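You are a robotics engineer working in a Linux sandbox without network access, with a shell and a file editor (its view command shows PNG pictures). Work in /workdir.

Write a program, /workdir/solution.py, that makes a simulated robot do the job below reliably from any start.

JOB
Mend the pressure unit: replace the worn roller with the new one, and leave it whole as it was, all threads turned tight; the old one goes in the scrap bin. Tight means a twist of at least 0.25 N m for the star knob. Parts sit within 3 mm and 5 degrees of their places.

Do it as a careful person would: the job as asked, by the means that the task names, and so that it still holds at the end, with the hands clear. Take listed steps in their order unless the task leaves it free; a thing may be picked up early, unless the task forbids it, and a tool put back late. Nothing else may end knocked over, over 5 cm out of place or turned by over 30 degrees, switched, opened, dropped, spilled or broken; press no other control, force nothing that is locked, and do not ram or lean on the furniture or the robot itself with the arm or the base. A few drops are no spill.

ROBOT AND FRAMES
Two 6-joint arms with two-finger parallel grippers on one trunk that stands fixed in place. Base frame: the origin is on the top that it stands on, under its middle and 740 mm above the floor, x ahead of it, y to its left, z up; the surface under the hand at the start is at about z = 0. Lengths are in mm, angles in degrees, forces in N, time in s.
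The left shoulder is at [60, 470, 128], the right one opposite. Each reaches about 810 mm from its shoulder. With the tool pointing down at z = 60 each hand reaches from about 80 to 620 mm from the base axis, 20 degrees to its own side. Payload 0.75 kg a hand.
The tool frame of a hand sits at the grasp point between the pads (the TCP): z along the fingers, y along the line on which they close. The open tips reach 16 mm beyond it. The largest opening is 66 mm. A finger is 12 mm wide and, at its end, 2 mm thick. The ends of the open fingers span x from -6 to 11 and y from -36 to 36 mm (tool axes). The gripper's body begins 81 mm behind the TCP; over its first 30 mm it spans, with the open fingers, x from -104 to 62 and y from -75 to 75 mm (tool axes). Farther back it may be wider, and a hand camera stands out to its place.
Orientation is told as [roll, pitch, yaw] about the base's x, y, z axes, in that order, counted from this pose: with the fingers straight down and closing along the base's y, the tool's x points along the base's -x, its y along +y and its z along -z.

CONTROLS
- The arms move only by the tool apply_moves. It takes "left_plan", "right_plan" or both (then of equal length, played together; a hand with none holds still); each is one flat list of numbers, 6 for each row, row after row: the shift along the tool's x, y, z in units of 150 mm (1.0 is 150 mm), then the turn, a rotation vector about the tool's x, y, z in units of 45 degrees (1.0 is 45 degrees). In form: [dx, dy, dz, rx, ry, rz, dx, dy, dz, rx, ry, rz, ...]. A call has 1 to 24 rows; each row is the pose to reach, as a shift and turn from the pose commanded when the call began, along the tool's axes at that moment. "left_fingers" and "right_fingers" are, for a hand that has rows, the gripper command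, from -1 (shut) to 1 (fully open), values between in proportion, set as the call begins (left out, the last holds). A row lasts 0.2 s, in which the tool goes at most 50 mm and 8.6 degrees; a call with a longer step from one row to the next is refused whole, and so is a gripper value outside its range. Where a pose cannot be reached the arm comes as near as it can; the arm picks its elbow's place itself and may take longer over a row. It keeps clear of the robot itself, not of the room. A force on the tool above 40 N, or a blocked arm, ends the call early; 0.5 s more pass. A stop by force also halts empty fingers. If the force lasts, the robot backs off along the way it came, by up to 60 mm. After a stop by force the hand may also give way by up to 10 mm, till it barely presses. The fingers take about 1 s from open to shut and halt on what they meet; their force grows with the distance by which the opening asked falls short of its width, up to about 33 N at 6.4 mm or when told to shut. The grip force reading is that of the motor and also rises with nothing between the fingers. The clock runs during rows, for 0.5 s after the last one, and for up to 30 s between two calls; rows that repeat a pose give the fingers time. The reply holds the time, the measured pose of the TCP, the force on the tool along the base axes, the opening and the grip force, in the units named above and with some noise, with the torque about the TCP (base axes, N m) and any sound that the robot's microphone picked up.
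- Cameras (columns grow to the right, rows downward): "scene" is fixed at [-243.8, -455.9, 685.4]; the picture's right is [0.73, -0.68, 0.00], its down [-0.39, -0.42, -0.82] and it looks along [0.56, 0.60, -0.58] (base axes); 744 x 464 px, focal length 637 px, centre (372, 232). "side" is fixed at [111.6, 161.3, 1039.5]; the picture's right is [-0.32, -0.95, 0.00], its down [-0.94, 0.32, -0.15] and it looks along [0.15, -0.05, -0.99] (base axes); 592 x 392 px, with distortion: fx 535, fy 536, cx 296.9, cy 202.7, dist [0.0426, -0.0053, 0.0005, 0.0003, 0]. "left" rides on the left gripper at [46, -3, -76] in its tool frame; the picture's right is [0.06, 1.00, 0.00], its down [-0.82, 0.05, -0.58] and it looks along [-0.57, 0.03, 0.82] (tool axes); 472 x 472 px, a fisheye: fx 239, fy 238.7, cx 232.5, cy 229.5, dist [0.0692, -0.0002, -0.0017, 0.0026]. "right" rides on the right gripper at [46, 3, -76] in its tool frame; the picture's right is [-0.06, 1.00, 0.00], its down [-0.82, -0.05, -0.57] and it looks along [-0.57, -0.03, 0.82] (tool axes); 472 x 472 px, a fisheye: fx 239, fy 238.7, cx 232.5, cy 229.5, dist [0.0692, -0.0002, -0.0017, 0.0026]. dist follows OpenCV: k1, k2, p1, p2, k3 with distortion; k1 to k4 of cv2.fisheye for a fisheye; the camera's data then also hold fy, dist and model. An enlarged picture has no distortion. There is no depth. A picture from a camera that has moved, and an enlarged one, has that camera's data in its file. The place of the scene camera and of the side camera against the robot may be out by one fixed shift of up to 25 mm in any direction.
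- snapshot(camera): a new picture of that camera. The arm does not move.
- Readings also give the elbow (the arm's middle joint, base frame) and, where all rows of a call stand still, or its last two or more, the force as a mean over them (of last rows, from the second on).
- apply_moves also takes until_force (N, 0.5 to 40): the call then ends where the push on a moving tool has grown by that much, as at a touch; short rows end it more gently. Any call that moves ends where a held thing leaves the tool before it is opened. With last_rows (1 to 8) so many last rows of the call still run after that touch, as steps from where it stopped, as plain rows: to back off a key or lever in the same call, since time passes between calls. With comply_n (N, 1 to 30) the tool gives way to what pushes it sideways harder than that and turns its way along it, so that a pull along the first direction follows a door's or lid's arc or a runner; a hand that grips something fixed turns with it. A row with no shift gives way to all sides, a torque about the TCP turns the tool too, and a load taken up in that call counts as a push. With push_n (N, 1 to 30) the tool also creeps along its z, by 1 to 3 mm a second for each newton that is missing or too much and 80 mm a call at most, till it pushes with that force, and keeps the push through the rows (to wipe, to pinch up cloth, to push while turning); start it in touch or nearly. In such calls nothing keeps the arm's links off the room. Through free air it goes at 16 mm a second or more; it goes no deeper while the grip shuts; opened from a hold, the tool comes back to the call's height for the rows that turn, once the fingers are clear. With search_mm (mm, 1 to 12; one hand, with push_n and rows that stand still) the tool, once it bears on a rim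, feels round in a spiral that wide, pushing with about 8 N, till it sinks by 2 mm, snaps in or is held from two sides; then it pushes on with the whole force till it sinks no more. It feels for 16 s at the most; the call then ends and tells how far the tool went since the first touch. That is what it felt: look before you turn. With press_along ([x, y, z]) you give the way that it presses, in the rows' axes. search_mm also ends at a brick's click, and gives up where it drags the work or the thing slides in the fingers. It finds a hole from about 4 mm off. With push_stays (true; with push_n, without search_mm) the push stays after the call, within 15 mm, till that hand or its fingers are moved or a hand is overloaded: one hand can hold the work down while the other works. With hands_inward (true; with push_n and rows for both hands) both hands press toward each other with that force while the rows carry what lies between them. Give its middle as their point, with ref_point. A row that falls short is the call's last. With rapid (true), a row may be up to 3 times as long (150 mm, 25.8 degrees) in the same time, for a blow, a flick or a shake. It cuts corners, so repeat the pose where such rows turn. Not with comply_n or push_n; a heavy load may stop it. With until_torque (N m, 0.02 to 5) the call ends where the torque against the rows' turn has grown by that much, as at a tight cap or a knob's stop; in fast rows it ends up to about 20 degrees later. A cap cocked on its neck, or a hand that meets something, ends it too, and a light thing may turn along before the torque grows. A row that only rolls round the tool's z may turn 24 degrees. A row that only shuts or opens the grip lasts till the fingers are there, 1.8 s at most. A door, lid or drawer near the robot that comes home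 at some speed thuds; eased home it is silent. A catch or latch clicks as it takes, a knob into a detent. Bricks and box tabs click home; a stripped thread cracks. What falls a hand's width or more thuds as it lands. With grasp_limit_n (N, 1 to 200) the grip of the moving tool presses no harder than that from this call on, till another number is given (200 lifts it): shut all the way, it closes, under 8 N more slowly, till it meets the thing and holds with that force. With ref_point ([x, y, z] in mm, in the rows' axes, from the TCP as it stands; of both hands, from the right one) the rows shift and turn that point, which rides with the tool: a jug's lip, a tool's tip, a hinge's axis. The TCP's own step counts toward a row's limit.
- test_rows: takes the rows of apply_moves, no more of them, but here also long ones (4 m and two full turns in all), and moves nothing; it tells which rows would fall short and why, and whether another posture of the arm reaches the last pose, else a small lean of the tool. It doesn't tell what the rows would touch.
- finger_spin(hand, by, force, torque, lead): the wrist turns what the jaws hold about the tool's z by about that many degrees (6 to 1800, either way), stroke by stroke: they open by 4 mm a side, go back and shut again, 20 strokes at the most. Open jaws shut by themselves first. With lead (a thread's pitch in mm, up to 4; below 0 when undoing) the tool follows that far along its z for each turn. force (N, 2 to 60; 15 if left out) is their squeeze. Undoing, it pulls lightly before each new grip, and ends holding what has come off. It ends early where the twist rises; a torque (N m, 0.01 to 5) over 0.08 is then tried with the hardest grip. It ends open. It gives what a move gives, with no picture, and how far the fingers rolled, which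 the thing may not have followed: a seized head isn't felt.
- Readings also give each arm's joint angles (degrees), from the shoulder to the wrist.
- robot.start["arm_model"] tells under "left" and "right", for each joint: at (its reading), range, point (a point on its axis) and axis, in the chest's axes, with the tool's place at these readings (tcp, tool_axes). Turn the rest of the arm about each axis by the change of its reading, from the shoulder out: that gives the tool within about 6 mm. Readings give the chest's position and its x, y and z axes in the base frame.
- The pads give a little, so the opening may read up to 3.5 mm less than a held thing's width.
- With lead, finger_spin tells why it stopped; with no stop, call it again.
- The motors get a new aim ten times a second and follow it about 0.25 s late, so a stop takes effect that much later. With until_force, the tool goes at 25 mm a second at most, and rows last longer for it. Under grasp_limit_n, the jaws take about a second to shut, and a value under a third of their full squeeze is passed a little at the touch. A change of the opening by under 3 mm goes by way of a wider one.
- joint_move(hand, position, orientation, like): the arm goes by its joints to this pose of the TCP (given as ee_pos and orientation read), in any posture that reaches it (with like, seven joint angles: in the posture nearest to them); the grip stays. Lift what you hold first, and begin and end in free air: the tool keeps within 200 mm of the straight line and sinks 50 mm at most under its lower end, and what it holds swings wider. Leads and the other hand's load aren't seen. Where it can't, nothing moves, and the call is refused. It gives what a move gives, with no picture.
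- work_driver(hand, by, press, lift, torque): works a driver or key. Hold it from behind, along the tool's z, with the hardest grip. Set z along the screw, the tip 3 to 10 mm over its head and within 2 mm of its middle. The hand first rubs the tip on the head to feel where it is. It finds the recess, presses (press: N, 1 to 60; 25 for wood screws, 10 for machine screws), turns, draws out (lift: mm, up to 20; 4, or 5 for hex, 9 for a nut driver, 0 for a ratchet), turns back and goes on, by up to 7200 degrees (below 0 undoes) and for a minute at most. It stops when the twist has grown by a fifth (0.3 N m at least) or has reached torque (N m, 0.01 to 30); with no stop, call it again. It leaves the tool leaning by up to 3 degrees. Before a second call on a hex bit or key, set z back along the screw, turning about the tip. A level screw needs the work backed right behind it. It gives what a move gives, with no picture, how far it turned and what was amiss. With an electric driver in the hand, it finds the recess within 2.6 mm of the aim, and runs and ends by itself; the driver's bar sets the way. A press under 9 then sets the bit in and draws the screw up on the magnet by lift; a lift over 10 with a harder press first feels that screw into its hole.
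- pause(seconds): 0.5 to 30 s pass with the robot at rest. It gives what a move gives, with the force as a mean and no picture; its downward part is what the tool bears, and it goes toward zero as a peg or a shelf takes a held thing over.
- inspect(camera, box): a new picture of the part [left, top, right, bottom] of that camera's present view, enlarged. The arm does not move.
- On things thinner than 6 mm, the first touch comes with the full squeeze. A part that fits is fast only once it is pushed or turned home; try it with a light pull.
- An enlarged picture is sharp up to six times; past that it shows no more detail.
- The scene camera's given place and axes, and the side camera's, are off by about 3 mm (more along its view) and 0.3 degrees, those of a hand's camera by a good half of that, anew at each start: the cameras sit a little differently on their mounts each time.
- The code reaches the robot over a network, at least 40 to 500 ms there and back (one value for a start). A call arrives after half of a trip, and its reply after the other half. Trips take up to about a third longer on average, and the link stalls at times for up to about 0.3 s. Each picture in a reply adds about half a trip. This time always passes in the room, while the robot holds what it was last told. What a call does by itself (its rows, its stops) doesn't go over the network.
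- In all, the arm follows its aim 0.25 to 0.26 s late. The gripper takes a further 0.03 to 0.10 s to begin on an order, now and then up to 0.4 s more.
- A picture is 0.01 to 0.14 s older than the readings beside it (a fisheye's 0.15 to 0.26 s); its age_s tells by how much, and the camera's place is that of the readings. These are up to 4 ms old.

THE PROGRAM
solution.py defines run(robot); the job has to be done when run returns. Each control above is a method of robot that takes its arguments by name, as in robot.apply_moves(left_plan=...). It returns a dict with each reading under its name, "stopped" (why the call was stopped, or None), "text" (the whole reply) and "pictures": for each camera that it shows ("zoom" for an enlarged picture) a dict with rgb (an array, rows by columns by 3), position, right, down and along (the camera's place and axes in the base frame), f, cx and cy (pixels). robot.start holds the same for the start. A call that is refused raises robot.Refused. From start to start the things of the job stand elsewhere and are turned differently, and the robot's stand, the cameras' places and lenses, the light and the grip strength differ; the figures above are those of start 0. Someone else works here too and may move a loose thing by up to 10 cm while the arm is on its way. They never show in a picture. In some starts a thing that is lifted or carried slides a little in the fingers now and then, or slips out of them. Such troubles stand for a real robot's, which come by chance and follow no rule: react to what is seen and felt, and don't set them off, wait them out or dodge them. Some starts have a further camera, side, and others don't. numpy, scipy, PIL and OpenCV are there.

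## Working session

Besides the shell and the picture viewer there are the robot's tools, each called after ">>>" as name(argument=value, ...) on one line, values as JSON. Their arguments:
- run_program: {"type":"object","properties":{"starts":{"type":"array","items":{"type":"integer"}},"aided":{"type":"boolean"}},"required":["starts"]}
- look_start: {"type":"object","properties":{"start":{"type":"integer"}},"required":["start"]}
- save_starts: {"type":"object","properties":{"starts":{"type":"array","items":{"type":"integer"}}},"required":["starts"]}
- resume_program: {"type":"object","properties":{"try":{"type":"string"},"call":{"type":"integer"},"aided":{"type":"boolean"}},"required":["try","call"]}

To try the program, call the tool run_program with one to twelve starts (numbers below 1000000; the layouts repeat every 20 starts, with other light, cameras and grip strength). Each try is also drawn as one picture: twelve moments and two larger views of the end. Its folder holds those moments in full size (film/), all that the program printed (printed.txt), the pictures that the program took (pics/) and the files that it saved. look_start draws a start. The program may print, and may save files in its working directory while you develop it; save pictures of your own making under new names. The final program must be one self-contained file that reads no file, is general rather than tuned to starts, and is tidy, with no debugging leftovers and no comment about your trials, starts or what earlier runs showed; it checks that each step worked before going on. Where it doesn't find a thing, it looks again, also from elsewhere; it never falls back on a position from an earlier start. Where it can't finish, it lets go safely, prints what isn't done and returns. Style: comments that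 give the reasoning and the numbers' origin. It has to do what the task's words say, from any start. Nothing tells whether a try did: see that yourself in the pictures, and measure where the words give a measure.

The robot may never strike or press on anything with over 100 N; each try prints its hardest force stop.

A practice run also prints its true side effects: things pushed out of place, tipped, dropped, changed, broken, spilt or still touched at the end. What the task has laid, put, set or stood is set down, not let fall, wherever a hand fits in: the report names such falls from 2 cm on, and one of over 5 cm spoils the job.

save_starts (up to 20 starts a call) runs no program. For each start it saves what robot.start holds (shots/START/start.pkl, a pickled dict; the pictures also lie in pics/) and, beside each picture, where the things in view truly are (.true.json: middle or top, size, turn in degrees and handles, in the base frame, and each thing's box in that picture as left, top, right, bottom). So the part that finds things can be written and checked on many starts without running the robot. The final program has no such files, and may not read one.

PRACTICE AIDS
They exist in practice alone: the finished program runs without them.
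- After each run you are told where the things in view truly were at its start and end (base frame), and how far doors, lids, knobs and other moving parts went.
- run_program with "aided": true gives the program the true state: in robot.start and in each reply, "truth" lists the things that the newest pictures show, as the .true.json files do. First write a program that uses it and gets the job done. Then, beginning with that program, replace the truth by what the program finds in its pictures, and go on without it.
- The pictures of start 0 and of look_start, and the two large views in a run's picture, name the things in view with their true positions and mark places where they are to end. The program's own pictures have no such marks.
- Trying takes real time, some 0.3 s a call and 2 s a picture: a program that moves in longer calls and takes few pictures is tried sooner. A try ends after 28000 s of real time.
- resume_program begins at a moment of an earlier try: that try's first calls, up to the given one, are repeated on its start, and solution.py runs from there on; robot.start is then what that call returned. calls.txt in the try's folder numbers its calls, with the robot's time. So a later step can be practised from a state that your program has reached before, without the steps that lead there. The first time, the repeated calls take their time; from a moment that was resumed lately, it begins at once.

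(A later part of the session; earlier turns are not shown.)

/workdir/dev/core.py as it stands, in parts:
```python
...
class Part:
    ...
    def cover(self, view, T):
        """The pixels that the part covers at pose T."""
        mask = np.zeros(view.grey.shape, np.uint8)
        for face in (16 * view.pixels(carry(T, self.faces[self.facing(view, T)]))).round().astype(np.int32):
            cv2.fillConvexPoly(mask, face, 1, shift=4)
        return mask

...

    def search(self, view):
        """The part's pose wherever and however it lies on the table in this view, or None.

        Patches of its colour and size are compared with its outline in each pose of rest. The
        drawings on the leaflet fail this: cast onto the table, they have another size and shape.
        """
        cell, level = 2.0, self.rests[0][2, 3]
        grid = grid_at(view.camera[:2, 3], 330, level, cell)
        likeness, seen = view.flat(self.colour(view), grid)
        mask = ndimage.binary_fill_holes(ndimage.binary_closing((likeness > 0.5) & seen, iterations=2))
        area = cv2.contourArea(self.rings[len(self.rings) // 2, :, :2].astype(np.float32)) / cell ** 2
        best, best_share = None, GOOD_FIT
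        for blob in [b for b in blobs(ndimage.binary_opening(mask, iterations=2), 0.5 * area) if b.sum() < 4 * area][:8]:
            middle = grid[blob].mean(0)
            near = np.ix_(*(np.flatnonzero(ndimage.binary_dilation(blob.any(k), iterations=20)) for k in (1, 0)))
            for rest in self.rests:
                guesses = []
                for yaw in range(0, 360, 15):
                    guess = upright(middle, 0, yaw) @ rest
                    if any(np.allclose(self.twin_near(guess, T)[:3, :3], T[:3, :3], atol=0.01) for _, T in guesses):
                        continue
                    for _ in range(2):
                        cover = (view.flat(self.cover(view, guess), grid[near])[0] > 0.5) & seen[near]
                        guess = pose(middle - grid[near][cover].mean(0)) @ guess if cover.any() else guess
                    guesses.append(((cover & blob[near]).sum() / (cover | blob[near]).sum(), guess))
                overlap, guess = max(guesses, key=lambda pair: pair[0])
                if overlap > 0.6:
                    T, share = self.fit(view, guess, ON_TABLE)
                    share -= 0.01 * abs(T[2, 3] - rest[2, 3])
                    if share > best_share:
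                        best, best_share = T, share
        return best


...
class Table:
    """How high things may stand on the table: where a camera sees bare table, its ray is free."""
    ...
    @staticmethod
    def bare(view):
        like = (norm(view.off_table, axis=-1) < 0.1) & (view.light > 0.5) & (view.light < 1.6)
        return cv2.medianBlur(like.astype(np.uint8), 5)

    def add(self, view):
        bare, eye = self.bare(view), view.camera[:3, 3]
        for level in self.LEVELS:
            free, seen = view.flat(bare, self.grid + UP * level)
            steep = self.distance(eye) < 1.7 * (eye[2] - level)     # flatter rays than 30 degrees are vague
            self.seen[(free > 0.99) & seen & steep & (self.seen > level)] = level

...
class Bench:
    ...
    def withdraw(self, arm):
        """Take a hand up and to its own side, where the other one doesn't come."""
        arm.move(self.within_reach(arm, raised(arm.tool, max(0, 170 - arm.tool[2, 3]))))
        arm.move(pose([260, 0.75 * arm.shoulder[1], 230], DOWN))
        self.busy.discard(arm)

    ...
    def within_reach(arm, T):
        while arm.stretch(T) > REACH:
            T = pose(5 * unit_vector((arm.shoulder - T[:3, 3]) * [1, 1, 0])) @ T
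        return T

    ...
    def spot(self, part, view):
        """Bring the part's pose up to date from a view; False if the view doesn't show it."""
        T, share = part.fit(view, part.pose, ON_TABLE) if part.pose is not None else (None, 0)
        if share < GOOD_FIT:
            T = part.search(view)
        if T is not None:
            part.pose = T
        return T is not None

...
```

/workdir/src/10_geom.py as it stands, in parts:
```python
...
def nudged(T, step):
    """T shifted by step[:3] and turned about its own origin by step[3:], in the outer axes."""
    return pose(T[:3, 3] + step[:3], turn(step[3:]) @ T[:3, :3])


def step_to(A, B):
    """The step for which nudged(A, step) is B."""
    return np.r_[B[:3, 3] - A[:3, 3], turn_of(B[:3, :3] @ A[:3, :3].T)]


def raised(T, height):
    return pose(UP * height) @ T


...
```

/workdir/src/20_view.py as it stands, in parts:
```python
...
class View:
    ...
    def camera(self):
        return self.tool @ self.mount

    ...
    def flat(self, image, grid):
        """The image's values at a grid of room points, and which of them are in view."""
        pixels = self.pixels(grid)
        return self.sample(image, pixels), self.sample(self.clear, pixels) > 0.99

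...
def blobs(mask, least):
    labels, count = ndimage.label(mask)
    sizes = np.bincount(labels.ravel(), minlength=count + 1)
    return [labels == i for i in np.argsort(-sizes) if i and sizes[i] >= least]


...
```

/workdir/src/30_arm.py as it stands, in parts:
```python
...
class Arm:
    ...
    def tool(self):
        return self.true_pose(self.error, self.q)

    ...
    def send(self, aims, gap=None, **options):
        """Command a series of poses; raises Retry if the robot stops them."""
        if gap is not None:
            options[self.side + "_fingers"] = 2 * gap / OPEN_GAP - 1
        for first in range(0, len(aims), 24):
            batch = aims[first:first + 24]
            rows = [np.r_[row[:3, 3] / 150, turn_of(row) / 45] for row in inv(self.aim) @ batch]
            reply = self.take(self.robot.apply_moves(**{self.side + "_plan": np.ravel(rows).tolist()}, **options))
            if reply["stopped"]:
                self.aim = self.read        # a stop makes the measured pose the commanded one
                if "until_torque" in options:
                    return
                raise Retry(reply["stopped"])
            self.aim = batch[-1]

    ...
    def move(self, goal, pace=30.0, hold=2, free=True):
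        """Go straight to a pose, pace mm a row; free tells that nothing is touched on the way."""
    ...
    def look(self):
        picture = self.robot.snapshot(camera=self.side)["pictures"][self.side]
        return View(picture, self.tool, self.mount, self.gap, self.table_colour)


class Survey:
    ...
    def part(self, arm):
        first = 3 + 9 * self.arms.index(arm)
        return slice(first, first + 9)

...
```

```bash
            self.take(hand, part, plans[hand][1] if grip is None else grip)
            hand.move(raised(hand.tool, 30), pace=10)
            self.check_held(hand)
            if grip is not None:
                return
            self.park(hand, arm)
        raise Stuck(f"the {part.name} lies where no hand can take it")


# ---------------------------------------------------------------- the job

class Job(Bench):

    def __init__(self, robot):
        super().__init__(robot)
        self.fitter = None
        roller = pose([PIN_X, 0, ROLLER_SEAT + ROLLER_H / 2])
        self.seats = {self.knob: pose([0, 0, KNOB_SEAT + KNOB_H / 2]), self.worn: roller, self.new: roller,
                      self.plate: pose([0, 0, PLATE_SEAT + PLATE_HALF[2]])}
        # How far a part has to rise from its seat to leave its pin or the stud.
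        self.depths = {self.knob: STUD_TOP - KNOB_SEAT, self.plate: STUD_TOP - PLATE_SEAT,
                       self.worn: PIN_TOP - ROLLER_SEAT, self.new: PIN_TOP - ROLLER_SEAT}

    def seat(self, part):
        return self.survey.unit @ self.seats[part]

    def off_seat(self, part):
        """How far the part is beside and above its seat, and how far it is turned from it."""
        step = step_to(self.seat(part), part.twin_near(part.pose, self.seat(part)))
        return norm(step[:2]), step[2], norm(step[3:] if part is self.plate else step[3:5])

    def on_unit(self, part):
        beside, above, _ = self.off_seat(part)
        return beside < 12 and above > -8

    def survey_table(self):
        """Calibrate both hands on the unit, and make sure that all is there before taking it apart."""
        guesses = []
        for arm in self.arms:
            picture = self.robot.start["pictures"][arm.side]
            arm.mount = fit_mount(picture, arm.read, arm.gap)[0]
            view = View(picture, arm.tool, arm.mount, arm.gap)
            colours, seen = view.flat(view.rgb, grid_at((250, 0), (150, 400), 0, 10))
            arm.table_colour = np.median(colours[seen], 0)
            guesses += [guess[:3, 3] for guess in guess_units(view)]
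            arm.reset_aim()
        for place in guesses + [np.array([300, y]) for y in (100, -100, 300, -300)]:
            self.fitter = self.nearest_arm(place)
            self.hover(self.fitter, place, -self.fitter.bearing(place))
            if self.survey.find_unit(self.fitter, self.fitter.look()):
                break
        else:
            raise Stuck("the unit is nowhere to be seen")
        for arm in sorted(self.arms, key=lambda arm: arm is not self.fitter):
            for spin in (-50, 110) if arm is self.fitter else (-60, 60):
                self.hover(arm, self.survey.place, spin)
                view = arm.look()
                if self.survey.lock(arm, view):
                    self.table.add(view)
        for part in self.knob, self.plate, self.worn:
            part.pose = self.seat(part)
        self.find(self.bin)
        self.find(self.new)

    def see_unit(self, view):
        """Bring the unit's place and the arm's error up to date from a view over the unit."""
        self.survey.loosen()
        seen = self.survey.update(self.fitter, view, pins=self.fitter.part is not self.plate and self.on_unit(self.plate))
        if self.fitter.part:
            self.fitter.part.pose = self.fitter.tool @ self.fitter.held
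        return seen

    def work_pose(self, part):
        """The tool's pose on a seated part: the camera over the roller's end, where it sees two bolts."""
        for yaw in (180, 160, 200) if part in (self.worn, self.new) else (180, 0):
            T = self.seat(part) @ turned(z=yaw) @ part.grip
            if self.fitter.posture(raised(T, 70)) is not None:
                return T
        raise Stuck("the unit is out of reach")

    def inspect(self, part):
        """Look at a part on the unit from just above it."""
        self.travel(self.fitter, raised(self.work_pose(part), 50))
        view = self.look(self.fitter)
        self.see_unit(view)
        rise = np.clip(self.off_seat(part)[1], 0, self.depths[part])
        fits = [part.fit(view, raised(self.seat(part), rise) @ turned(z=yaw), np.array([5, 5, 4, 3, 3, 15.0]))
                for yaw in ((0, 20, 40) if part is self.knob else (0,))]
        T, share = max(fits, key=lambda fit: fit[1])
        if share < GOOD_FIT:
            raise Retry(f"the {part.name} is not in its place")
        part.pose = T

    def lift_off(self, part):
        """Draw the plate or a roller straight up off its pins."""
        arm = self.fitter
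        self.inspect(part)
        grip = self.work_pose(part)
        arm.move(raised(grip, 38))
        arm.settle(grip, within=(0.8, 0.8, 1, 1, 1, 1))
        self.close(arm, part)
        if arm.push(raised(grip, self.depths[part] + 8), 5, 14):
            raise Retry(f"the {part.name} jams on its pin")
        self.check_held(arm)

    def align(self, part):
        """Hold the part 4 mm over its pin. Gives its seated pose, turned as it is held."""
        arm, depth = self.fitter, self.depths[part]
        self.travel(arm, raised(self.work_pose(part) @ inv(part.grip), depth + 22) @ inv(self.as_held(part)))
        mouth = raised(pose(), -part.rests[0][2, 3])
        for attempt in range(4):
            seen = self.see_unit(self.check_held(arm))
            seat = self.work_pose(part) @ inv(part.grip)
            goal, point = raised(seat, depth + 4) @ mouth, self.as_held(part) @ mouth
            if attempt and seen and norm(step_to(arm.tool @ point, goal)[:2]) < 0.8:
                break
            arm.settle(goal, point, within=(0.6, 0.6, 1.5, 0.8, 0.8, 0.6 if part is self.plate else 3))
        return seat

    def as_held(self, part):
        self.fitter.held = part.twin_near(self.fitter.held, inv(part.grip))
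        return self.fitter.held

    def put_on(self, part):
        """Slide the plate or the new roller down over its pins, and see that it sits."""
        arm = self.fitter
        self.fetch(arm, part)
        for _ in range(5):
            seat = self.align(part)
            arm.push(raised(seat, -5) @ inv(arm.held), 3, 9)
            self.see_unit(self.check_held(arm))
            if self.off_seat(part)[1] < 2:
                break
            arm.push(raised(seat, self.depths[part] + 8) @ inv(arm.held), 5, 14)
        self.let_go(arm)
        self.inspect(part)
        beside, above, askew = self.off_seat(part)
        if beside > 2.5 or above > 2 or askew > 4:
            raise Retry(f"the {part.name} does not sit")

    def grip_knob(self, wrist):
        """Close on the knob on its stud, with the last joint within 30 degrees of the given angle."""
        arm, knob = self.fitter, self.knob
        yaw = yaw_of(arm.tool) + 180 + wrist - arm.q[5]
        yaw += wrap(yaw_of(knob.pose) - yaw, 60)
        arm.roll(wrist - arm.q[5] + wrap(yaw - (yaw_of(arm.tool) + 180 + wrist - arm.q[5])))
        T, share = knob.fit(self.look(arm), upright(knob.pose[:2, 3], knob.pose[2, 3], yaw), np.array([4, 4, 2, 1, 1, 10.0]))
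        if share < GOOD_FIT:
            raise Retry("the star knob is not on its stud")
        knob.pose = upright(T[:2, 3], T[2, 3], yaw_of(T))
        arm.settle(knob.pose @ knob.grip, within=(0.7, 0.7, 1.5, 1, 1, 3))
        self.close(arm, knob)

    def undo_knob(self):
        arm = self.fitter
        self.inspect(self.knob)
        arm.move(raised(arm.tool, -25))
        arm.move(raised(arm.tool, 10), pace=4)
        for _ in range(10):
            self.grip_knob(-138)
            angle = 168 - arm.q[5]
            arm.roll(angle, PITCH * angle / 360)
            if not arm.push(raised(arm.tool, 14), 2, 9):
                self.check_held(arm)
                return
            self.let_go(arm, back=0)
        raise Retry("the star knob does not come off")

    def take_off_knob(self):
        if self.on_unit(self.knob):
            self.undo_knob()
            self.park(self.fitter, self.fitter)

    def take_off_plate(self):
        if self.on_unit(self.plate):
            self.lift_off(self.plate)
            self.park(self.fitter, self.fitter)

    def scrap_roller(self):
        arm = self.nearest_arm(self.bin.pose[:3, 3])
        if self.on_unit(self.worn):
            self.lift_off(self.worn)
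            self.park(self.fitter, arm)
        self.find(self.bin)
        self.fetch(arm, self.worn, 30)
        for _ in range(3):
            before = self.bin.pose
            poses = upright(before[:2, 3], BIN_FLOOR + ROLLER_H / 2) @ self.worn.twins @ inv(arm.held)
            poses = poses[poses[:, 2, 2] < 0]
            T = self.choose(arm, poses, -10 * poses[:, :3, 0] @ arm.tool[:3, 0], self.heights(self.bin))[1]
            if T is None:
                raise Stuck("the scrap bin is out of reach")
            self.travel(arm, self.within_reach(arm, raised(T, 130) @ pose([-40, 0, 0])))
            if self.spot(self.bin, self.check_held(arm)) and norm(self.bin.pose[:2, 3] - before[:2, 3]) < 8:
                break
        self.set_down(arm, T @ arm.held)
        arm.move(raised(arm.tool, 40))
        self.spot(self.worn, self.look(arm))

    def fit_roller(self):
        self.put_on(self.new)

    def fit_plate(self):
        self.put_on(self.plate)

    def fit_knob(self):
        self.fetch(self.fitter, self.knob)
        self.align(self.knob)

    def steps(self):
        return [self.survey_table, self.take_off_knob, self.take_off_plate, self.scrap_roller, self.fit_roller,
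                self.fit_plate, self.fit_knob]


def run(robot):
    job = Job(robot)
    for step in job.steps():
        step()
E
python3 - <<'E'
p='/workdir/src/30_arm.py'; s=open(p).read()
s=s.replace('''    def update(self, arm, view''','''    def lock(self, arm, view):
        """Update from a view of the assembled unit that may be centimetres off."""
        for guess in [self.unit] * (arm.side in self.seen_from) + guess_units(view):
            guess = guess @ turned(z=180 * (guess[:3, 0] @ self.unit[:3, 0] < 0))
            if self.update(arm, view, pins=True, reach=14, least=4, guess=guess):
                return True
        return False

    def update(self, arm, view''').replace("reach=7, least=2):","reach=7, least=2, guess=None):").replace("find_spot(view, carry(self.unit, mark)","find_spot(view, carry(self.unit if guess is None else guess, mark)")
open(p,'w').write(s)
E
cat > dev/hooks.py <<'E'

# ======== DEV HOOKS
import pickle as _pk, time as _time, traceback as _tb, base64 as _b64, zlib as _zl
np.set_printoptions(precision=1,suppress=True,linewidth=220,floatmode='fixed')
_log=open('log.txt','w'); _views=open('views.pkl','wb'); _S={'n':0,'v':0,'job':None,'truth':{},'t':0,'d':0}
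def LOG(*a): print(*a,file=_log,flush=True)
def rpy(T): return Rotation.from_matrix(T[:3,:3]@DOWN).as_euler('xyz',degrees=True)
def PS(T): return 'None' if T is None else f'{T[:3,3]} z{np.degrees(T[:3,2])} yaw {yaw_of(T):.1f}'
class Spy:
    def __init__(s,r): s.r=r; s.start=r.start; s.Refused=r.Refused
    def __getattr__(s,n):
        def f(**k):
            _S['n']+=1; _S['call']=n+' '+str({a:(len(b)//6 if a.endswith('plan') else np.round(b,2).tolist() if not isinstance(b,str) else b) for a,b in k.items() if a not in('like','hand')}).replace("'",'').replace('left_','').replace('right_','')
            r=getattr(s.r,n)(**k)
            for t in r.get('truth',[]):
                if 'centre' in t:
                    v=(t['centre'],t['yaw'],t['tilt'])
                    if _S['truth'].get(t['name'],v)!=v: LOG('      TRUTH',t['name'],*v)
                    _S['truth'][t['name']]=v
            return r
        return f
_take=Arm.take
def take(s,r):
    _take(s,r); k=s.side; _S['t']=r['time_s']
    extra=[l for l in r['text'].split('\n') if not l.startswith(('left_','right_','time_s','chest','left joints','right joints'))]
    LOG(f"#{_S['n']} {r['time_s']} {k[0]} {_S.get('call','').replace('apply_moves ','')} -> {s.tool[:3,3]} {rpy(s.tool)} F{np.array(s.force)} Tz {s.twist} gap {s.gap}",*extra)
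    if r.get('stopped') or any('ound' in l or 'hear' in l for l in extra): LOG('!!',_S['n'],*extra)
    return r
Arm.take=take
_look=Arm.look
def look(s):
    v=_look(s); _S['v']+=1; v.n=_S['v']-1; LOG(f"#{_S['n']} view {v.n}")
    _pk.dump(dict(side=s.side,pic=v.picture,tool=v.tool,mount=v.mount,gap=v.gap,table=s.table_colour,truth=dict(_S['truth']),call=_S['n'],unit=_S['job'].survey.unit,poses={p.name:p.pose for p in _S['job'].parts}),_views); _views.flush()
    return v
Arm.look=look
_up=Survey.update
def up(s,arm,view,*a,**k):
    b=inv(s.unit)@arm.tool; _S['spots']=''; r=_up(s,arm,view,*a,**k); LOG('  . update v',view.n,r,_S['spots'],step_to(b,inv(s.unit)@arm.tool),'unit',s.place,'in unit',(inv(s.unit)@arm.tool)[:3,3])
    _pk.dump(dict(fix=view.n,tool=view.tool,unit=s.unit),_views); _views.flush()
    return r
Survey.update=up
_fs=find_spot
def find_spot(*a):
    r=_fs(*a); _S['spots']+='-' if r is None else 'x'; return r
_fit=Part.fit
def fit(s,view,guess,*a,**k):
    T,sh=_fit(s,view,guess,*a,**k); LOG(f'  . fit v {view.n} {s.name} {sh:.2f}',step_to(guess,T),PS(T),'in hand',(inv(view.tool)@T)[:3,3],'true',_S['truth'].get(s.name,''))
    _pk.dump(dict(fit=view.n,name=s.name,guess=guess,T=T,share=sh,a=a,k=k),_views)
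    return T,sh
Part.fit=fit
def _wrap(C,n):
    f=getattr(C,n)
    def g(s,*a,**k):
        d=lambda x: getattr(x,'name',None) or getattr(x,'side',None) or (f'{x[:3,3]}' if getattr(x,'shape',0)==(4,4) else 'view' if isinstance(x,View) else ' '.join(map(d,x)) if isinstance(x,tuple) else f'{x:.2f}' if isinstance(x,float) else getattr(x,'__name__',None) or str(x))
        LOG('>'*(_S['d']+1),n,*map(d,a),f"#{_S['n']} t{_S['t']}"); _S['d']+=1
        try:
            r=f(s,*a,**k)
            if r is not None and not isinstance(r,View): LOG('<'*_S['d'],n,d(r))
            return r
        except (Retry,Stuck) as e:
            if not hasattr(e,'told'): e.told=1; LOG('!!',_S['n'],n,repr(e))
            raise
        finally: _S['d']-=1
    setattr(C,n,g)
for C in (Bench,Job):
    for n,f in list(vars(C).items()):
        if callable(f) and not isinstance(f,staticmethod) and n not in ('__init__','nearest_arm','heights','look','seat','off_seat','on_unit','work_pose','as_held','steps','see_unit','check_held','spot','travel','choose','in_bin'): _wrap(C,n)
for n in ('push','settle'): _wrap(Arm,n)
def _state(job):
    P=list(job.parts)
    return dict(n=_S['n'],arms=[{**{k:getattr(a,k) for k in ('error','lead','aim','mount','table_colour','held','drag')},'part':P.index(a.part) if a.part else None} for a in job.arms],
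        survey=dict(place=job.survey.place,cov=job.survey.cov,seen_from=job.survey.seen_from),seen=job.table.seen.astype(np.int16),poses=[p.pose for p in P],busy=[a in job.busy for a in job.arms],fitter=job.arms.index(job.fitter) if job.fitter else None)
def CHECK(name): _pk.dump(_state(_S['job']),open(f'state_{name}.pkl','wb')); LOG('CHECK',name,_S['n'],_S['t'])
def RESTORE(job,blob):
    st=_pk.loads(_zl.decompress(_b64.b64decode(blob))); _S['n']=st['n']
    for a,d in zip(job.arms,st['arms']): vars(a).update(d); a.part=None if d['part'] is None else job.parts[d['part']]
    vars(job.survey).update(st['survey']); job.table.seen=st['seen'].astype(float); job.fitter=job.arms[st['fitter']]
    for p,T in zip(job.parts,st['poses']): p.pose=T
    job.busy={a for a,b in zip(job.arms,st['busy']) if b}
_RESUME=None
_ji=Job.__init__
def ji(s,robot):
    _S['job']=s; _ji(s,robot)
    if _RESUME: RESTORE(s,_RESUME[1])
Job.__init__=ji
_steps=Job.steps
def steps(s):
    out=[]
    for i,st in enumerate(_steps(s)):
        if _RESUME and i<_RESUME[0]: continue
        def mk(i,f):
            def g():
                if i not in _S: _S[i]=1; CHECK(i)
                return f()
            return g
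        out.append(tuple(mk(i,x) if callable(x) else x for x in st) if isinstance(st,tuple) else mk(i,st))
    return out
Job.steps=steps
_run=run
def run(robot):
    try: _run(Spy(robot))
    except Exception: LOG('!! CRASH',_tb.format_exc()); print(_tb.format_exc()[-300:])
    CHECK('end'); print('calls',_S['n'],'t',_S['t'],'cpu',round(_time.process_time()))
E
cat > dev/mk.py <<'E'
"""mk.py [run checkpoint [extra.py]]: dev solution"""
import sys,glob,zlib,base64,pickle
core=''.join(open(f).read() for f in sorted(glob.glob('/workdir/src/*.py'))); open('/workdir/dev/core.py','w').write(core)
s=core+open('/workdir/dev/hooks.py').read()
if len(sys.argv)>2:
    b=open(f'/workdir/runs/{sys.argv[1]}/state_{sys.argv[2]}.pkl','rb').read(); print('resume at call',pickle.loads(b)['n'])
    s+=f"\n_RESUME=({sys.argv[2] if sys.argv[2].isdigit() else 99},{base64.b64encode(zlib.compress(b))!r})\n"
if len(sys.argv) in (2,4): s+=open(sys.argv[-1]).read()
open('/workdir/solution.py','w').write(s); compile(s,'s','exec')
E
python3 - <<'E'
p='/workdir/dev/lv.py'; s=open(p).read()
s=s.replace("        else: V.append(d)","        elif 'fit' in d: V[d['fit']].setdefault('fits',[]).append(d)\n        else: V.append(d)")
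open(p,'w').write(s)
E
python3 dev/mk.py
cat > dev/t6.py <<'E'
import sys,time; sys.path.insert(0,'dev')
from core import *
from lv import *
np.set_printoptions(precision=1,suppress=True,linewidth=200,floatmode='fixed')
parts=make_parts()
for run in ('006_start0','006_start10'):
    V=load(run); d=V[0]; v=View(d['pic'],d['tool'],d['mount'],d['gap']); c,s=v.flat(v.rgb,grid_at((250,0),(150,400),0,10)); tc=np.median(c[s],0); tb=Table()
    for i in (0,9,19,20,21,29,30,31):
        d=V[i]; v=View(d['pic'],d['tool'],d['mount'],d['gap'],tc); tb.add(v); t0=time.time(); o=[]
        for p in parts:
            T=p.search(v)
            if T is not None: o.append(f"{p.name[:5]} {T[:3,3]-d['truth'][p.name][0]} {np.degrees(np.arccos(T[2,2])):.0f}")
        print(i,f'{time.time()-t0:.1f}s',*o)
    if run.endswith('t0'): ims=[]
    ims+=[cv2.resize(cv2.applyColorMap((tb.seen/300*255).astype(np.uint8),2)[::-1,::-1,::-1],None,fx=2.5,fy=2.5,interpolation=0)]+[(lambda v:v.rgb*(1-.7*Table.bare(v)[...,None]*np.array([1,0,1])))(View(d['pic'],d['tool'],d['mount'],d['gap'],tc)) for d in (V[20],V[29])]
sheet(ims,3)
E
python3 dev/t6.py
```

```text
0 1.3s
9 2.7s star  [ 4.4 -2.0 -2.0] 0
19 1.8s star  [ 4.1 -0.1 -1.9] 0 bridg [ 2.4  1.5 -0.8] 0 new r [-2.4 -0.9  0.4] 0
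20 1.8s star  [3.5 5.2 0.4] 180 new r [-2.2 -0.4 -0.4] 0
21 4.6s star  [ 5.1  2.3 -3.1] 0 bridg [ 2.0  4.8 -3.5] 1 new r [-2.3 -0.9  1.0] 0
29 1.5s bridg [ 1.7 -2.4 -0.5] 0 worn  [-1.5 -0.7 -0.6] 0 new r [-2.1  0.4 -0.5] 0
30 1.2s bridg [ 2.1 -0.9 -0.5] 0 worn  [-1.6 -0.8  0.0] 0 new r [-2.2  0.5 -0.8] 0
31 1.8s new r [-2.9 -0.4 -0.0] 0
0 1.6s
9 2.2s star  [-3.2 -3.8  1.4] 180 worn  [277.0 154.2 -22.7] 90
19 1.2s star  [-4.0 -0.7 -1.8] 0 bridg [-6.1 -0.9 -0.3] 0
20 2.3s star  [-4.0 -0.8 -1.7] 0
21 2.3s star  [-1.6  5.5  1.2] 180 bridg [-5.8  1.6 -2.5] 0 new r [-6.8 -1.6 -0.4] 0
29 1.7s star  [-105.6 -301.1    1.9] 50 worn  [-6.8 -1.5 -1.4] 0 new r [-5.4 -0.4 -0.4] 0
30 3.8s star  [ -96.6 -298.1    1.5] 50 worn  [-6.8 -1.6 -0.6] 0 new r [-7.1 -0.4 -1.0] 0
31 3.6s worn  [-9.0 -2.2  0.2] 0 new r [-7.0 -0.6 -0.6] 0
```

View /workdir/view/a.png

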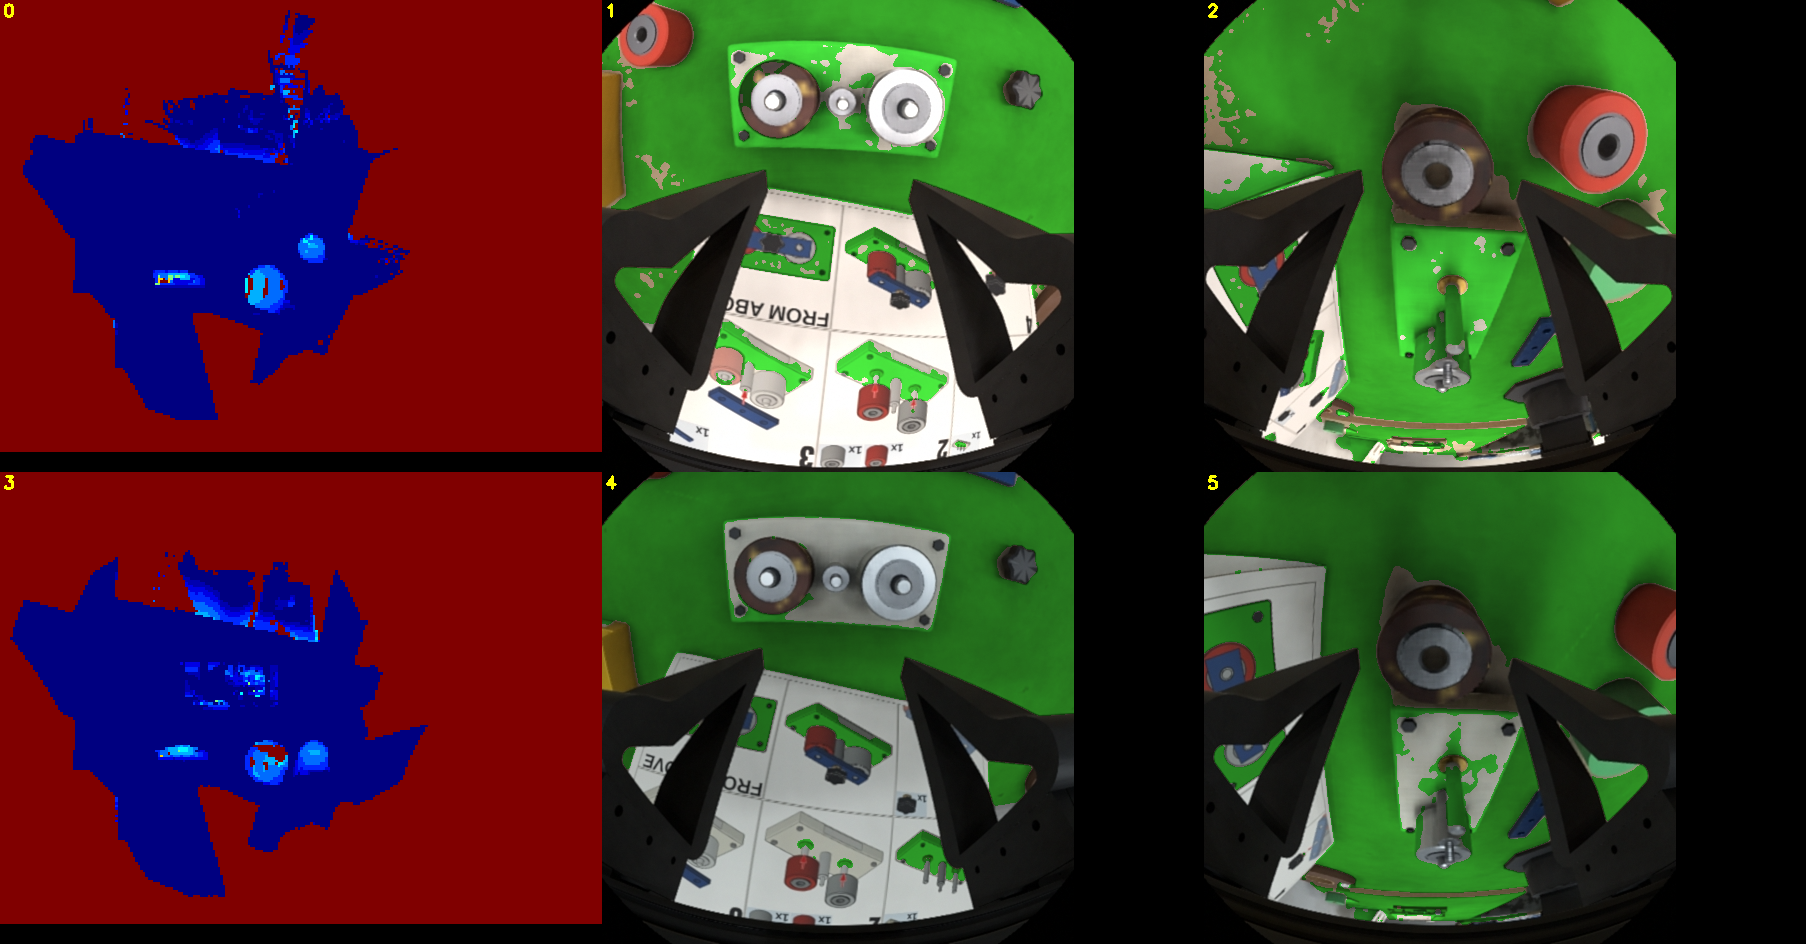

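```bash
cd /workdir && cat > dev/ed.py <<'E'
import glob
def rep(a,b,n=1):
    hits=[f for f in sorted(glob.glob('/workdir/src/*.py')) if a in open(f).read()]
    assert len(hits)==1 and (n==0 or open(hits[0]).read().count(a)==n),(a,hits,[open(h).read().count(a) for h in hits])
    s=open(hits[0]).read(); open(hits[0],'w').write(s.replace(a,b))
def between(a,b,new):
    hits=[f for f in sorted(glob.glob('/workdir/src/*.py')) if a in open(f).read()]; assert len(hits)==1,(a,hits)
    s=open(hits[0]).read(); assert s.count(a)==1,a; i=s.index(a); j=s.index(b,i+len(a)) if b else len(s); open(hits[0],'w').write(s[:i]+new+s[j:])
E
cd dev && python3 - <<'E'
from ed import *
between("    def bare(view):","    def add(",'''    def bare(view):
        """Wide stretches of the table's colour; the leaflet's drawings hold small ones."""
        like = (norm(view.off_table - [0.01, -0.015], axis=-1) < 0.09) & (view.light > 0.5) & (view.light < 1.6)
        like = cv2.morphologyEx(cv2.medianBlur(like.astype(np.uint8), 5), cv2.MORPH_OPEN, np.ones((7, 7), np.uint8))
        return sum(blobs(like, 9000), np.zeros(like.shape))

''')
rep('''        view = arm.look()
        self.table.add(view)
        return view''','''        view = arm.look()
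        if view.camera[2, 3] > 200:
            self.table.add(view)
        return view''')
rep("def search(self, view):","def search(self, view, others):")
rep("likeness, seen = view.flat(self.colour(view), grid)\n        mask","likeness, seen = view.flat(self.colour(view) * (others == 0), grid)\n        bare = view.flat(Table.bare(view), grid)[0]\n        mask")
rep('''            middle = grid[blob].mean(0)
''','''            middle, around = grid[blob].mean(0), ndimage.distance_transform_edt(~blob) * cell
            if bare[(around > 6) & (around < 16)].mean() < 0.25:
                continue
''')
rep("near = np.ix_(*(np.flatnonzero(ndimage.binary_dilation(blob.any(k), iterations=20)) for k in (1, 0)))","near = np.ix_((around < 40).any(1), (around < 40).any(0))")
rep("share -= 0.01 * abs(T[2, 3] - rest[2, 3])","share -= 0.02 * abs(T[2, 3] - rest[2, 3]) + 0.05 * (rest is not self.rests[0])")
rep("            T = part.search(view)\n","""            others = [each for each in (self.knob, self.worn) if each is not part and each.pose is not None]
            T = part.search(view, sum(each.cover(view, each.pose) for each in others))
""")
E
cd .. && python3 dev/mk.py
```

```text
(no output)
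```

>>> run_program(starts=[0,2,16], aided=true)

```text
start 0: the program ran to its end; ended at 40 s after 18 calls; force stops 0; side effects: none; picture: runs/007_start0/film.png
truly, at the start (base frame, mm): steel roller middle [330.0, 195.0, 51.0], turned -90.0 degrees; new roller middle [259.0, -19.0, 23.0], turned -175.0 degrees; bridge plate middle [330.0, 150.0, 79.0], turned -90.0 degrees; star knob middle [330.0, 150.0, 96.0], turned -90.0 degrees; worn roller middle [330.0, 105.0, 51.0], turned -90.0 degrees; scrap bin top [337.0, -182.0, 4.0], turned -108.0 degrees; pressure unit base middle [330.0, 150.0, 46.0], turned -90.0 degrees; leaflet middle [543.0, 216.0, 133.0], turned -99.0 degrees; scrap bin middle [337.0, -182.0, 25.0], turned -108.0 degrees; label roll middle [180.0, 70.0, 20.0], turned -90.0 degrees
truly, at the end (base frame, mm): steel roller middle [330.0, 195.0, 51.0], turned -90.0 degrees; new roller middle [259.0, -19.0, 23.0], turned -175.0 degrees; bridge plate middle [330.0, 150.0, 79.0], turned -90.0 degrees; star knob middle [330.0, 150.0, 96.0], turned -90.0 degrees; worn roller middle [330.0, 105.0, 51.0], turned -90.0 degrees; scrap bin top [337.0, -182.0, 4.0], turned -108.0 degrees; label roll middle [180.0, 70.0, 20.0], turned -90.0 degrees; pressure unit base middle [330.0, 150.0, 46.0], turned -90.0 degrees; scrap bin middle [337.0, -182.0, 25.0], turned -108.0 degrees; leaflet middle [543.0, 216.0, 133.0], turned -99.0 degrees
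.py", line 1243, in f
    r=getattr(s.r,n)(**k)
           ~~~~~~~~~~~~^^
Refused: row 1 steps farther than a row can; nothing moved

calls 18 t 38.8 cpu 3

start 2: the program ran to its end; ended at 36 s after 18 calls; force stops 0; side effects: none; picture: runs/007_start2/film.png
truly, at the start (base frame, mm): steel roller middle [330.0, 95.0, 51.0], turned -90.0 degrees; new roller middle [281.0, -114.0, 23.0], turned -132.0 degrees; bridge plate middle [330.0, 50.0, 79.0], turned -90.0 degrees; star knob middle [330.0, 50.0, 96.0], turned -90.0 degrees; worn roller middle [330.0, 5.0, 51.0], turned -90.0 degrees; scrap bin top [328.0, -267.0, 4.0], turned -91.0 degrees; pressure unit base middle [330.0, 50.0, 46.0], turned -90.0 degrees; scrap bin middle [328.0, -267.0, 25.0], turned -91.0 degrees; label roll middle [180.0, -30.0, 20.0], turned -90.0 degrees; leaflet middle [514.0, 165.0, 133.0], turned -90.0 degrees
truly, at the end (base frame, mm): steel roller middle [330.0, 95.0, 51.0], turned -90.0 degrees; new roller middle [281.0, -114.0, 23.0], turned -132.0 degrees; bridge plate middle [330.0, 50.0, 79.0], turned -90.0 degrees; star knob middle [330.0, 50.0, 96.0], turned -90.0 degrees; worn roller middle [330.0, 5.0, 51.0], turned -90.0 degrees; scrap bin top [328.0, -267.0, 4.0], turned -91.0 degrees; pressure unit base middle [330.0, 50.0, 46.0], turned -90.0 degrees; label roll middle [180.0, -30.0, 20.0], turned -90.0 degrees; leaflet middle [514.0, 165.0, 133.0], turned -90.0 degrees; scrap bin middle [328.0, -267.0, 25.0], turned -91.0 degrees
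.py", line 1243, in f
    r=getattr(s.r,n)(**k)
           ~~~~~~~~~~~~^^
Refused: row 1 steps farther than a row can; nothing moved

calls 18 t 35.0 cpu 3

start 16: the program ran to its end; ended at 34 s after 18 calls; force stops 0; side effects: none; picture: runs/007_start16/film.png
truly, at the start (base frame, mm): steel roller middle [330.0, 195.0, 51.0], turned -90.0 degrees; new roller middle [454.0, -60.0, 23.0], turned -9.0 degrees; bridge plate middle [330.0, 150.0, 79.0], turned -90.0 degrees; star knob middle [330.0, 150.0, 96.0], turned -90.0 degrees; worn roller middle [330.0, 105.0, 51.0], turned -90.0 degrees; scrap bin top [393.0, -207.0, 4.0], turned -118.0 degrees; scrap bin middle [393.0, -207.0, 25.0], turned -118.0 degrees; pressure unit base middle [330.0, 150.0, 46.0], turned -90.0 degrees; label roll middle [180.0, 70.0, 20.0], turned -90.0 degrees; leaflet middle [609.0, 230.0, 133.0], turned -91.0 degrees
truly, at the end (base frame, mm): steel roller middle [330.0, 195.0, 51.0], turned -90.0 degrees; new roller middle [454.0, -60.0, 23.0], turned -9.0 degrees; bridge plate middle [330.0, 150.0, 79.0], turned -90.0 degrees; star knob middle [330.0, 150.0, 96.0], turned -90.0 degrees; worn roller middle [330.0, 105.0, 51.0], turned -90.0 degrees; scrap bin top [393.0, -207.0, 4.0], turned -118.0 degrees; label roll middle [180.0, 70.0, 20.0], turned -90.0 degrees; pressure unit base middle [330.0, 150.0, 46.0], turned -90.0 degrees; scrap bin middle [393.0, -207.0, 25.0], turned -118.0 degrees; leaflet middle [609.0, 230.0, 133.0], turned -91.0 degrees
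.py", line 1243, in f
    r=getattr(s.r,n)(**k)
           ~~~~~~~~~~~~^^
Refused: row 1 steps farther than a row can; nothing moved

calls 18 t 33.9 cpu 3
```

```bash
cd /workdir && cut -c1-200 runs/007_start0/log.txt | grep -v "^  File\|^    " | head -60
```

```text
#0 0.0 l  -> [332.8 254.1 259.4] [ 0.4  0.5 -0.0] F[0.8 0.2 0.7] Tz -0.03 gap 66.0
#0 0.0 r  -> [346.0 -77.8 257.9] [-0.6  0.4  0.0] F[-1.1  0.3  0.5] Tz -0.01 gap 66.3
CHECK 0 0 0.0
> survey_table #0 t0.0
#1 1.1 l joint_move {position: [332.22, 254.56, 262.93], orientation: [0.03, 0.03, -0.0]} -> [332.8 254.1 259.4] [ 0.4  0.5 -0.0] F[-3.2  2.8 -1.9] Tz -0.01 gap 66.0
#2 2.4 r joint_move {position: [345.47, -78.52, 262.53], orientation: [-0.12, 0.05, 0.0]} -> [345.8 -78.3 257.0] [-0.9  0.5  0.0] F[ -9.5 -13.1  -8.8] Tz 0.01 gap 66.3
>> hover left [319.1 139.0   0.0] 51.94 #2 t2.4
>>> withdraw right #2 t2.4
#3 4.1 r {plan: 4} -> [331.7 -97.3 248.8] [-1.8  1.2 -0.0] F[ 9.9 13.4  6.9] Tz 0.02 gap 66.3
#4 7.4 r {plan: 12} -> [ 257.2 -351.2  230.1] [ 0.1 -0.3 -0.1] F[6.1 3.9 2.2] Tz -0.01 gap 66.3
#5 9.9 l {plan: 8} -> [337.9 138.4 202.5] [0.9 0.7 0.2] F[-6.7 10.1 -5.0] Tz -0.04 gap 66.0
#6 view 0
  . update v 0 True x-xxxx [ 6.5 -8.4 -2.4  4.3  2.5  0.3] unit [324.4 152.3 -88.2] in unit [ 17.4  11.0 200.1]
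>> hover left [324.4 152.3 -88.2] -50 #6 t9.9
#7 15.1 l {plan: 18} -> [319.9 134.1 203.5] [  -1.0    0.7 -100.0] F[ 5.3 -7.1  0.6] Tz 0.03 gap 66.0
#8 view 1
  . update v 1 True xxxxxx [ 1.1  0.0  0.8  0.4 -0.5  0.1] unit [327.8 153.8 -92.3] in unit [ 19.2  -5.0 204.3]
>> hover left [327.8 153.8 -92.3] 110 #8 t15.1
#9 21.5 l {plan: 24} -> [338.1 169.9 206.2] [ 0.2 -0.1 58.0] F[ 9.1 -9.3  2.9] Tz -0.01 gap 66.0
#10 23.0 l {plan: 3} -> [338.8 170.8 206.8] [ 0.1 -0.1 60.3] F[ 6.8 -7.7  2.9] Tz -0.04 gap 66.0
#11 view 2
  . update v 2 True xx-xxx [-0.1  0.2  0.3 -0.2  0.1 -0.1] unit [328.0 153.2 -92.3] in unit [-17.5  10.5 207.1]
>> hover right [328.0 153.2 -92.3] -60 #11 t23.0
>>> withdraw left #11 t23.0
#12 25.4 l {plan: 4} -> [339.1 170.4 207.1] [ 0.3 -0.1 60.4] F[-1.9  0.6 -1.1] Tz 0.0 gap 66.0
#13 28.7 l {plan: 12} -> [259.3 352.5 234.3] [-0.3 -0.6 -0.2] F[ 6.7 -4.0  4.1] Tz 0.06 gap 66.0
#14 33.0 r {plan: 17} -> [305.1  59.2 177.9] [ 25.8 -13.7   3.3] F[ -5.2 -11.1  -2.5] Tz 0.01 gap 66.3
#15 view 3
  . update v 3 True x-xxxx [-2.0 -5.1  1.8 -0.4 -0.1 -1.6] unit [330.3 153.9 -91.7] in unit [ 92.8 -24.3 179.7]
>> hover right [330.3 153.9 -91.7] 60 #15 t33.0
#16 38.8 r {plan: 20} -> [276.3  71.9 175.5] [-25.6 -13.6 130.1] F[ 2.5  6.0 -1.3] Tz -0.04 gap 66.3
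#17 view 4
  . update v 4 True x-xx-x [-0.8  0.5  0.2  0.0  0.4  0.1] unit [330.8 154.4 -91.4] in unit [ 82.8 -51.1 175.7]
>> find scrap bin #17 t38.8
>>> hover right [ 380 -100] 0 #17 t38.8
!! CRASH Traceback (most recent call last):
Refused: row 1 steps farther than a row can; nothing moved

CHECK end 18 38.8
```

```bash
cd /workdir/dev && python3 - <<'E'
from ed import *
rep('''        for first in range(0, len(aims), 24):
            batch = aims[first:first + 24]
''','''        short = []
        for a, b in zip([self.aim, *aims], aims):       # a row may go 50 mm and turn 8.6 degrees, or roll 24
            step = step_to(a, b)
            rolls = norm(np.cross(step[3:], a[:3, 2])) < 0.2
            count = int(max(norm(step[:3]) / 48, norm(step[3:]) / (23 if rolls else 8.3))) + 1
            short += [nudged(a, step * (i + 1) / count) for i in range(count)]
        for first in range(0, len(short), 24):
            batch = short[first:first + 24]
''')
rep('''        arm.move(self.within_reach(arm, raised(arm.tool, max(0, 170 - arm.tool[2, 3]))))
''','''        if arm.tool[2, 3] < 150:
            arm.move(self.within_reach(arm, raised(arm.tool, 160 - arm.tool[2, 3])))
''')
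E
cd .. && python3 dev/mk.py
cat > dev/lg.py <<'E'
"""lg.py run [depth] [from to]: log digest"""
import sys,re,glob
for f in sorted(glob.glob(f'/workdir/runs/{sys.argv[1]}/log.txt')):
    print('=====',f.split('/')[-2]); mode=sys.argv[2] if len(sys.argv)>2 else '!'; a,b=map(int,sys.argv[3:5]) if len(sys.argv)>3 else (0,9999); n=0
    for l in open(f):
        m=re.match(r'#(\d+)',l)
        if m: n=int(m[1])
        if not a<=n<=b: continue
        l=re.sub(r' +',' ',l.rstrip()).replace('[ ','[').replace('.0,',',').replace('.0]',']'); d=len(re.match(r'[<>]*',l)[0]); D=int((re.findall(r'\d',mode) or [0])[0])
        if l.startswith('!!') or 'Error' in l or 'Refused:' in l or 0<d<=D or 'c' in mode and l.startswith('#') and ' view ' not in l or 'f' in mode and l.startswith(' . fit') or 'u' in mode and l.startswith(' . up') or 't' in mode and 'TRUTH' in l or 'k' in mode and 'TRUTH star' in l or 'x' in mode and l.startswith('X'): print(l[:220])
E
```

```text
(no output)
```

>>> run_program(starts=[0,2], aided=true)

```text
start 0: the program ran to its end; ended at 314 s after 153 calls; force stops 0; side effects: pu worn is still touched; picture: runs/008_start0/film.png
truly, at the start (base frame, mm): steel roller middle [330.0, 195.0, 51.0], turned -90.0 degrees; new roller middle [259.0, -19.0, 23.0], turned -175.0 degrees; bridge plate middle [330.0, 150.0, 79.0], turned -90.0 degrees; star knob middle [330.0, 150.0, 96.0], turned -90.0 degrees; worn roller middle [330.0, 105.0, 51.0], turned -90.0 degrees; scrap bin top [337.0, -182.0, 4.0], turned -108.0 degrees; pressure unit base middle [330.0, 150.0, 46.0], turned -90.0 degrees; leaflet middle [543.0, 216.0, 133.0], turned -99.0 degrees; scrap bin middle [337.0, -182.0, 25.0], turned -108.0 degrees; label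 roll middle [180.0, 70.0, 20.0], turned -90.0 degrees
truly, at the end (base frame, mm): steel roller middle [330.0, 195.0, 51.0], turned -90.0 degrees; new roller middle [259.0, -19.0, 23.0], turned -175.0 degrees; bridge plate middle [330.0, 373.0, 5.0], turned -99.0 degrees; star knob middle [210.0, 175.0, 13.0], turned -159.0 degrees; worn roller middle [330.0, 105.0, 53.0], turned -90.0 degrees; scrap bin top [337.0, -182.0, 4.0], turned -108.0 degrees; pressure unit base middle [330.0, 150.0, 46.0], turned -90.0 degrees; label roll middle [180.0, 70.0, 20.0], turned -90.0 degrees; leaflet middle [543.0, 216.0, 133.0], turned -99.0 degrees; scrap bin middle [337.0, -182.0, 25.0], turned -108.0 degrees
lution.py", line 1200, in scrap_roller
    self.lift_off(self.worn)
    ~~~~~~~~~~~~~^^^^^^^^^^^
  File "solution.py", line 1293, in g
    r=f(s,*a,**k)
  File "solution.py", line 1121, in lift_off
    raise Retry(f"the {part.name} jams on its pin")
<run_path>.Retry: the worn roller jams on its pin

calls 153 t 314.1 cpu 9

start 2: the program ran to its end; ended at 305 s after 166 calls; force stops 0; side effects: pu worn is still touched; picture: runs/008_start2/film.png
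truly, at the start (base frame, mm): steel roller middle [330.0, 95.0, 51.0], turned -90.0 degrees; new roller middle [281.0, -114.0, 23.0], turned -132.0 degrees; bridge plate middle [330.0, 50.0, 79.0], turned -90.0 degrees; star knob middle [330.0, 50.0, 96.0], turned -90.0 degrees; worn roller middle [330.0, 5.0, 51.0], turned -90.0 degrees; scrap bin top [328.0, -267.0, 4.0], turned -91.0 degrees; pressure unit base middle [330.0, 50.0, 46.0], turned -90.0 degrees; scrap bin middle [328.0, -267.0, 25.0], turned -91.0 degrees; label roll middle [180.0, -30.0, 20.0], turned -90.0 degrees; leaflet middle [514.0, 165.0, 133.0], turned -90.0 degrees
truly, at the end (base frame, mm): steel roller middle [330.0, 95.0, 51.0], turned -90.0 degrees; new roller middle [281.0, -114.0, 23.0], turned -132.0 degrees; bridge plate middle [312.0, 255.0, 5.0], turned -99.0 degrees; star knob middle [209.0, 74.0, 13.0], turned -139.0 degrees; worn roller middle [330.0, 5.0, 66.0], turned -90.0 degrees; scrap bin top [328.0, -267.0, 4.0], turned -91.0 degrees; pressure unit base middle [330.0, 50.0, 46.0], turned -90.0 degrees; label roll middle [180.0, -30.0, 20.0], turned -90.0 degrees; leaflet middle [514.0, 165.0, 133.0], turned -90.0 degrees; scrap bin middle [328.0, -267.0, 25.0], turned -91.0 degrees
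lution.py", line 1200, in scrap_roller
    self.lift_off(self.worn)
    ~~~~~~~~~~~~~^^^^^^^^^^^
  File "solution.py", line 1293, in g
    r=f(s,*a,**k)
  File "solution.py", line 1121, in lift_off
    raise Retry(f"the {part.name} jams on its pin")
<run_path>.Retry: the worn roller jams on its pin

calls 166 t 305.3 cpu 9
```

```bash
cd /workdir; python3 dev/lg.py '008*' 2 | head -100
```

```text
===== 008_start0
> survey_table #0 t0.0
>> hover left [319.1 139.0 0] 51.94 #2 t2.4
>> hover left [324.2 152.5 -88.2] -50 #5 t8.5
>> hover left [327.4 154.1 -92.1] 110 #7 t13.6
>> hover right [327.9 153.1 -92] -60 #10 t21.8
>> hover right [329.9 153.7 -91.5] 60 #13 t30.2
>> find scrap bin #15 t36.0
>> find new roller #19 t44.7
> take_off_knob #21 t48.5
>> undo_knob #21 t48.5
>> park left left #97 t215.0
> take_off_plate #113 t243.5
>> lift_off bridge plate #113 t243.5
>> park left left #126 t265.7
> scrap_roller #141 t292.5
>> lift_off worn roller #141 t292.5
!! 153 lift_off Retry('the worn roller jams on its pin')
!! CRASH Traceback (most recent call last):
<run_path>.Retry: the worn roller jams on its pin
===== 008_start2
> survey_table #0 t0.0
>> hover left [316.9 42.8 0] 58.98 #2 t2.1
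>> hover left [327.5 49.5 -94.7] -50 #5 t6.8
>> hover left [327.1 47.9 -92.2] 110 #7 t12.0
>> hover right [327.5 47.4 -91.5] -60 #10 t19.4
>> hover right [330.3 49.2 -91.3] 60 #13 t27.0
>> find scrap bin #15 t32.1
>> find new roller #19 t39.7
> take_off_knob #21 t43.0
>> undo_knob #21 t43.0
>> park left left #109 t214.0
> take_off_plate #125 t239.1
>> lift_off bridge plate #125 t239.1
>> park left left #138 t259.2
> scrap_roller #153 t283.8
>> lift_off worn roller #153 t283.8
!! 166 lift_off Retry('the worn roller jams on its pin')
!! CRASH Traceback (most recent call last):
<run_path>.Retry: the worn roller jams on its pin
```

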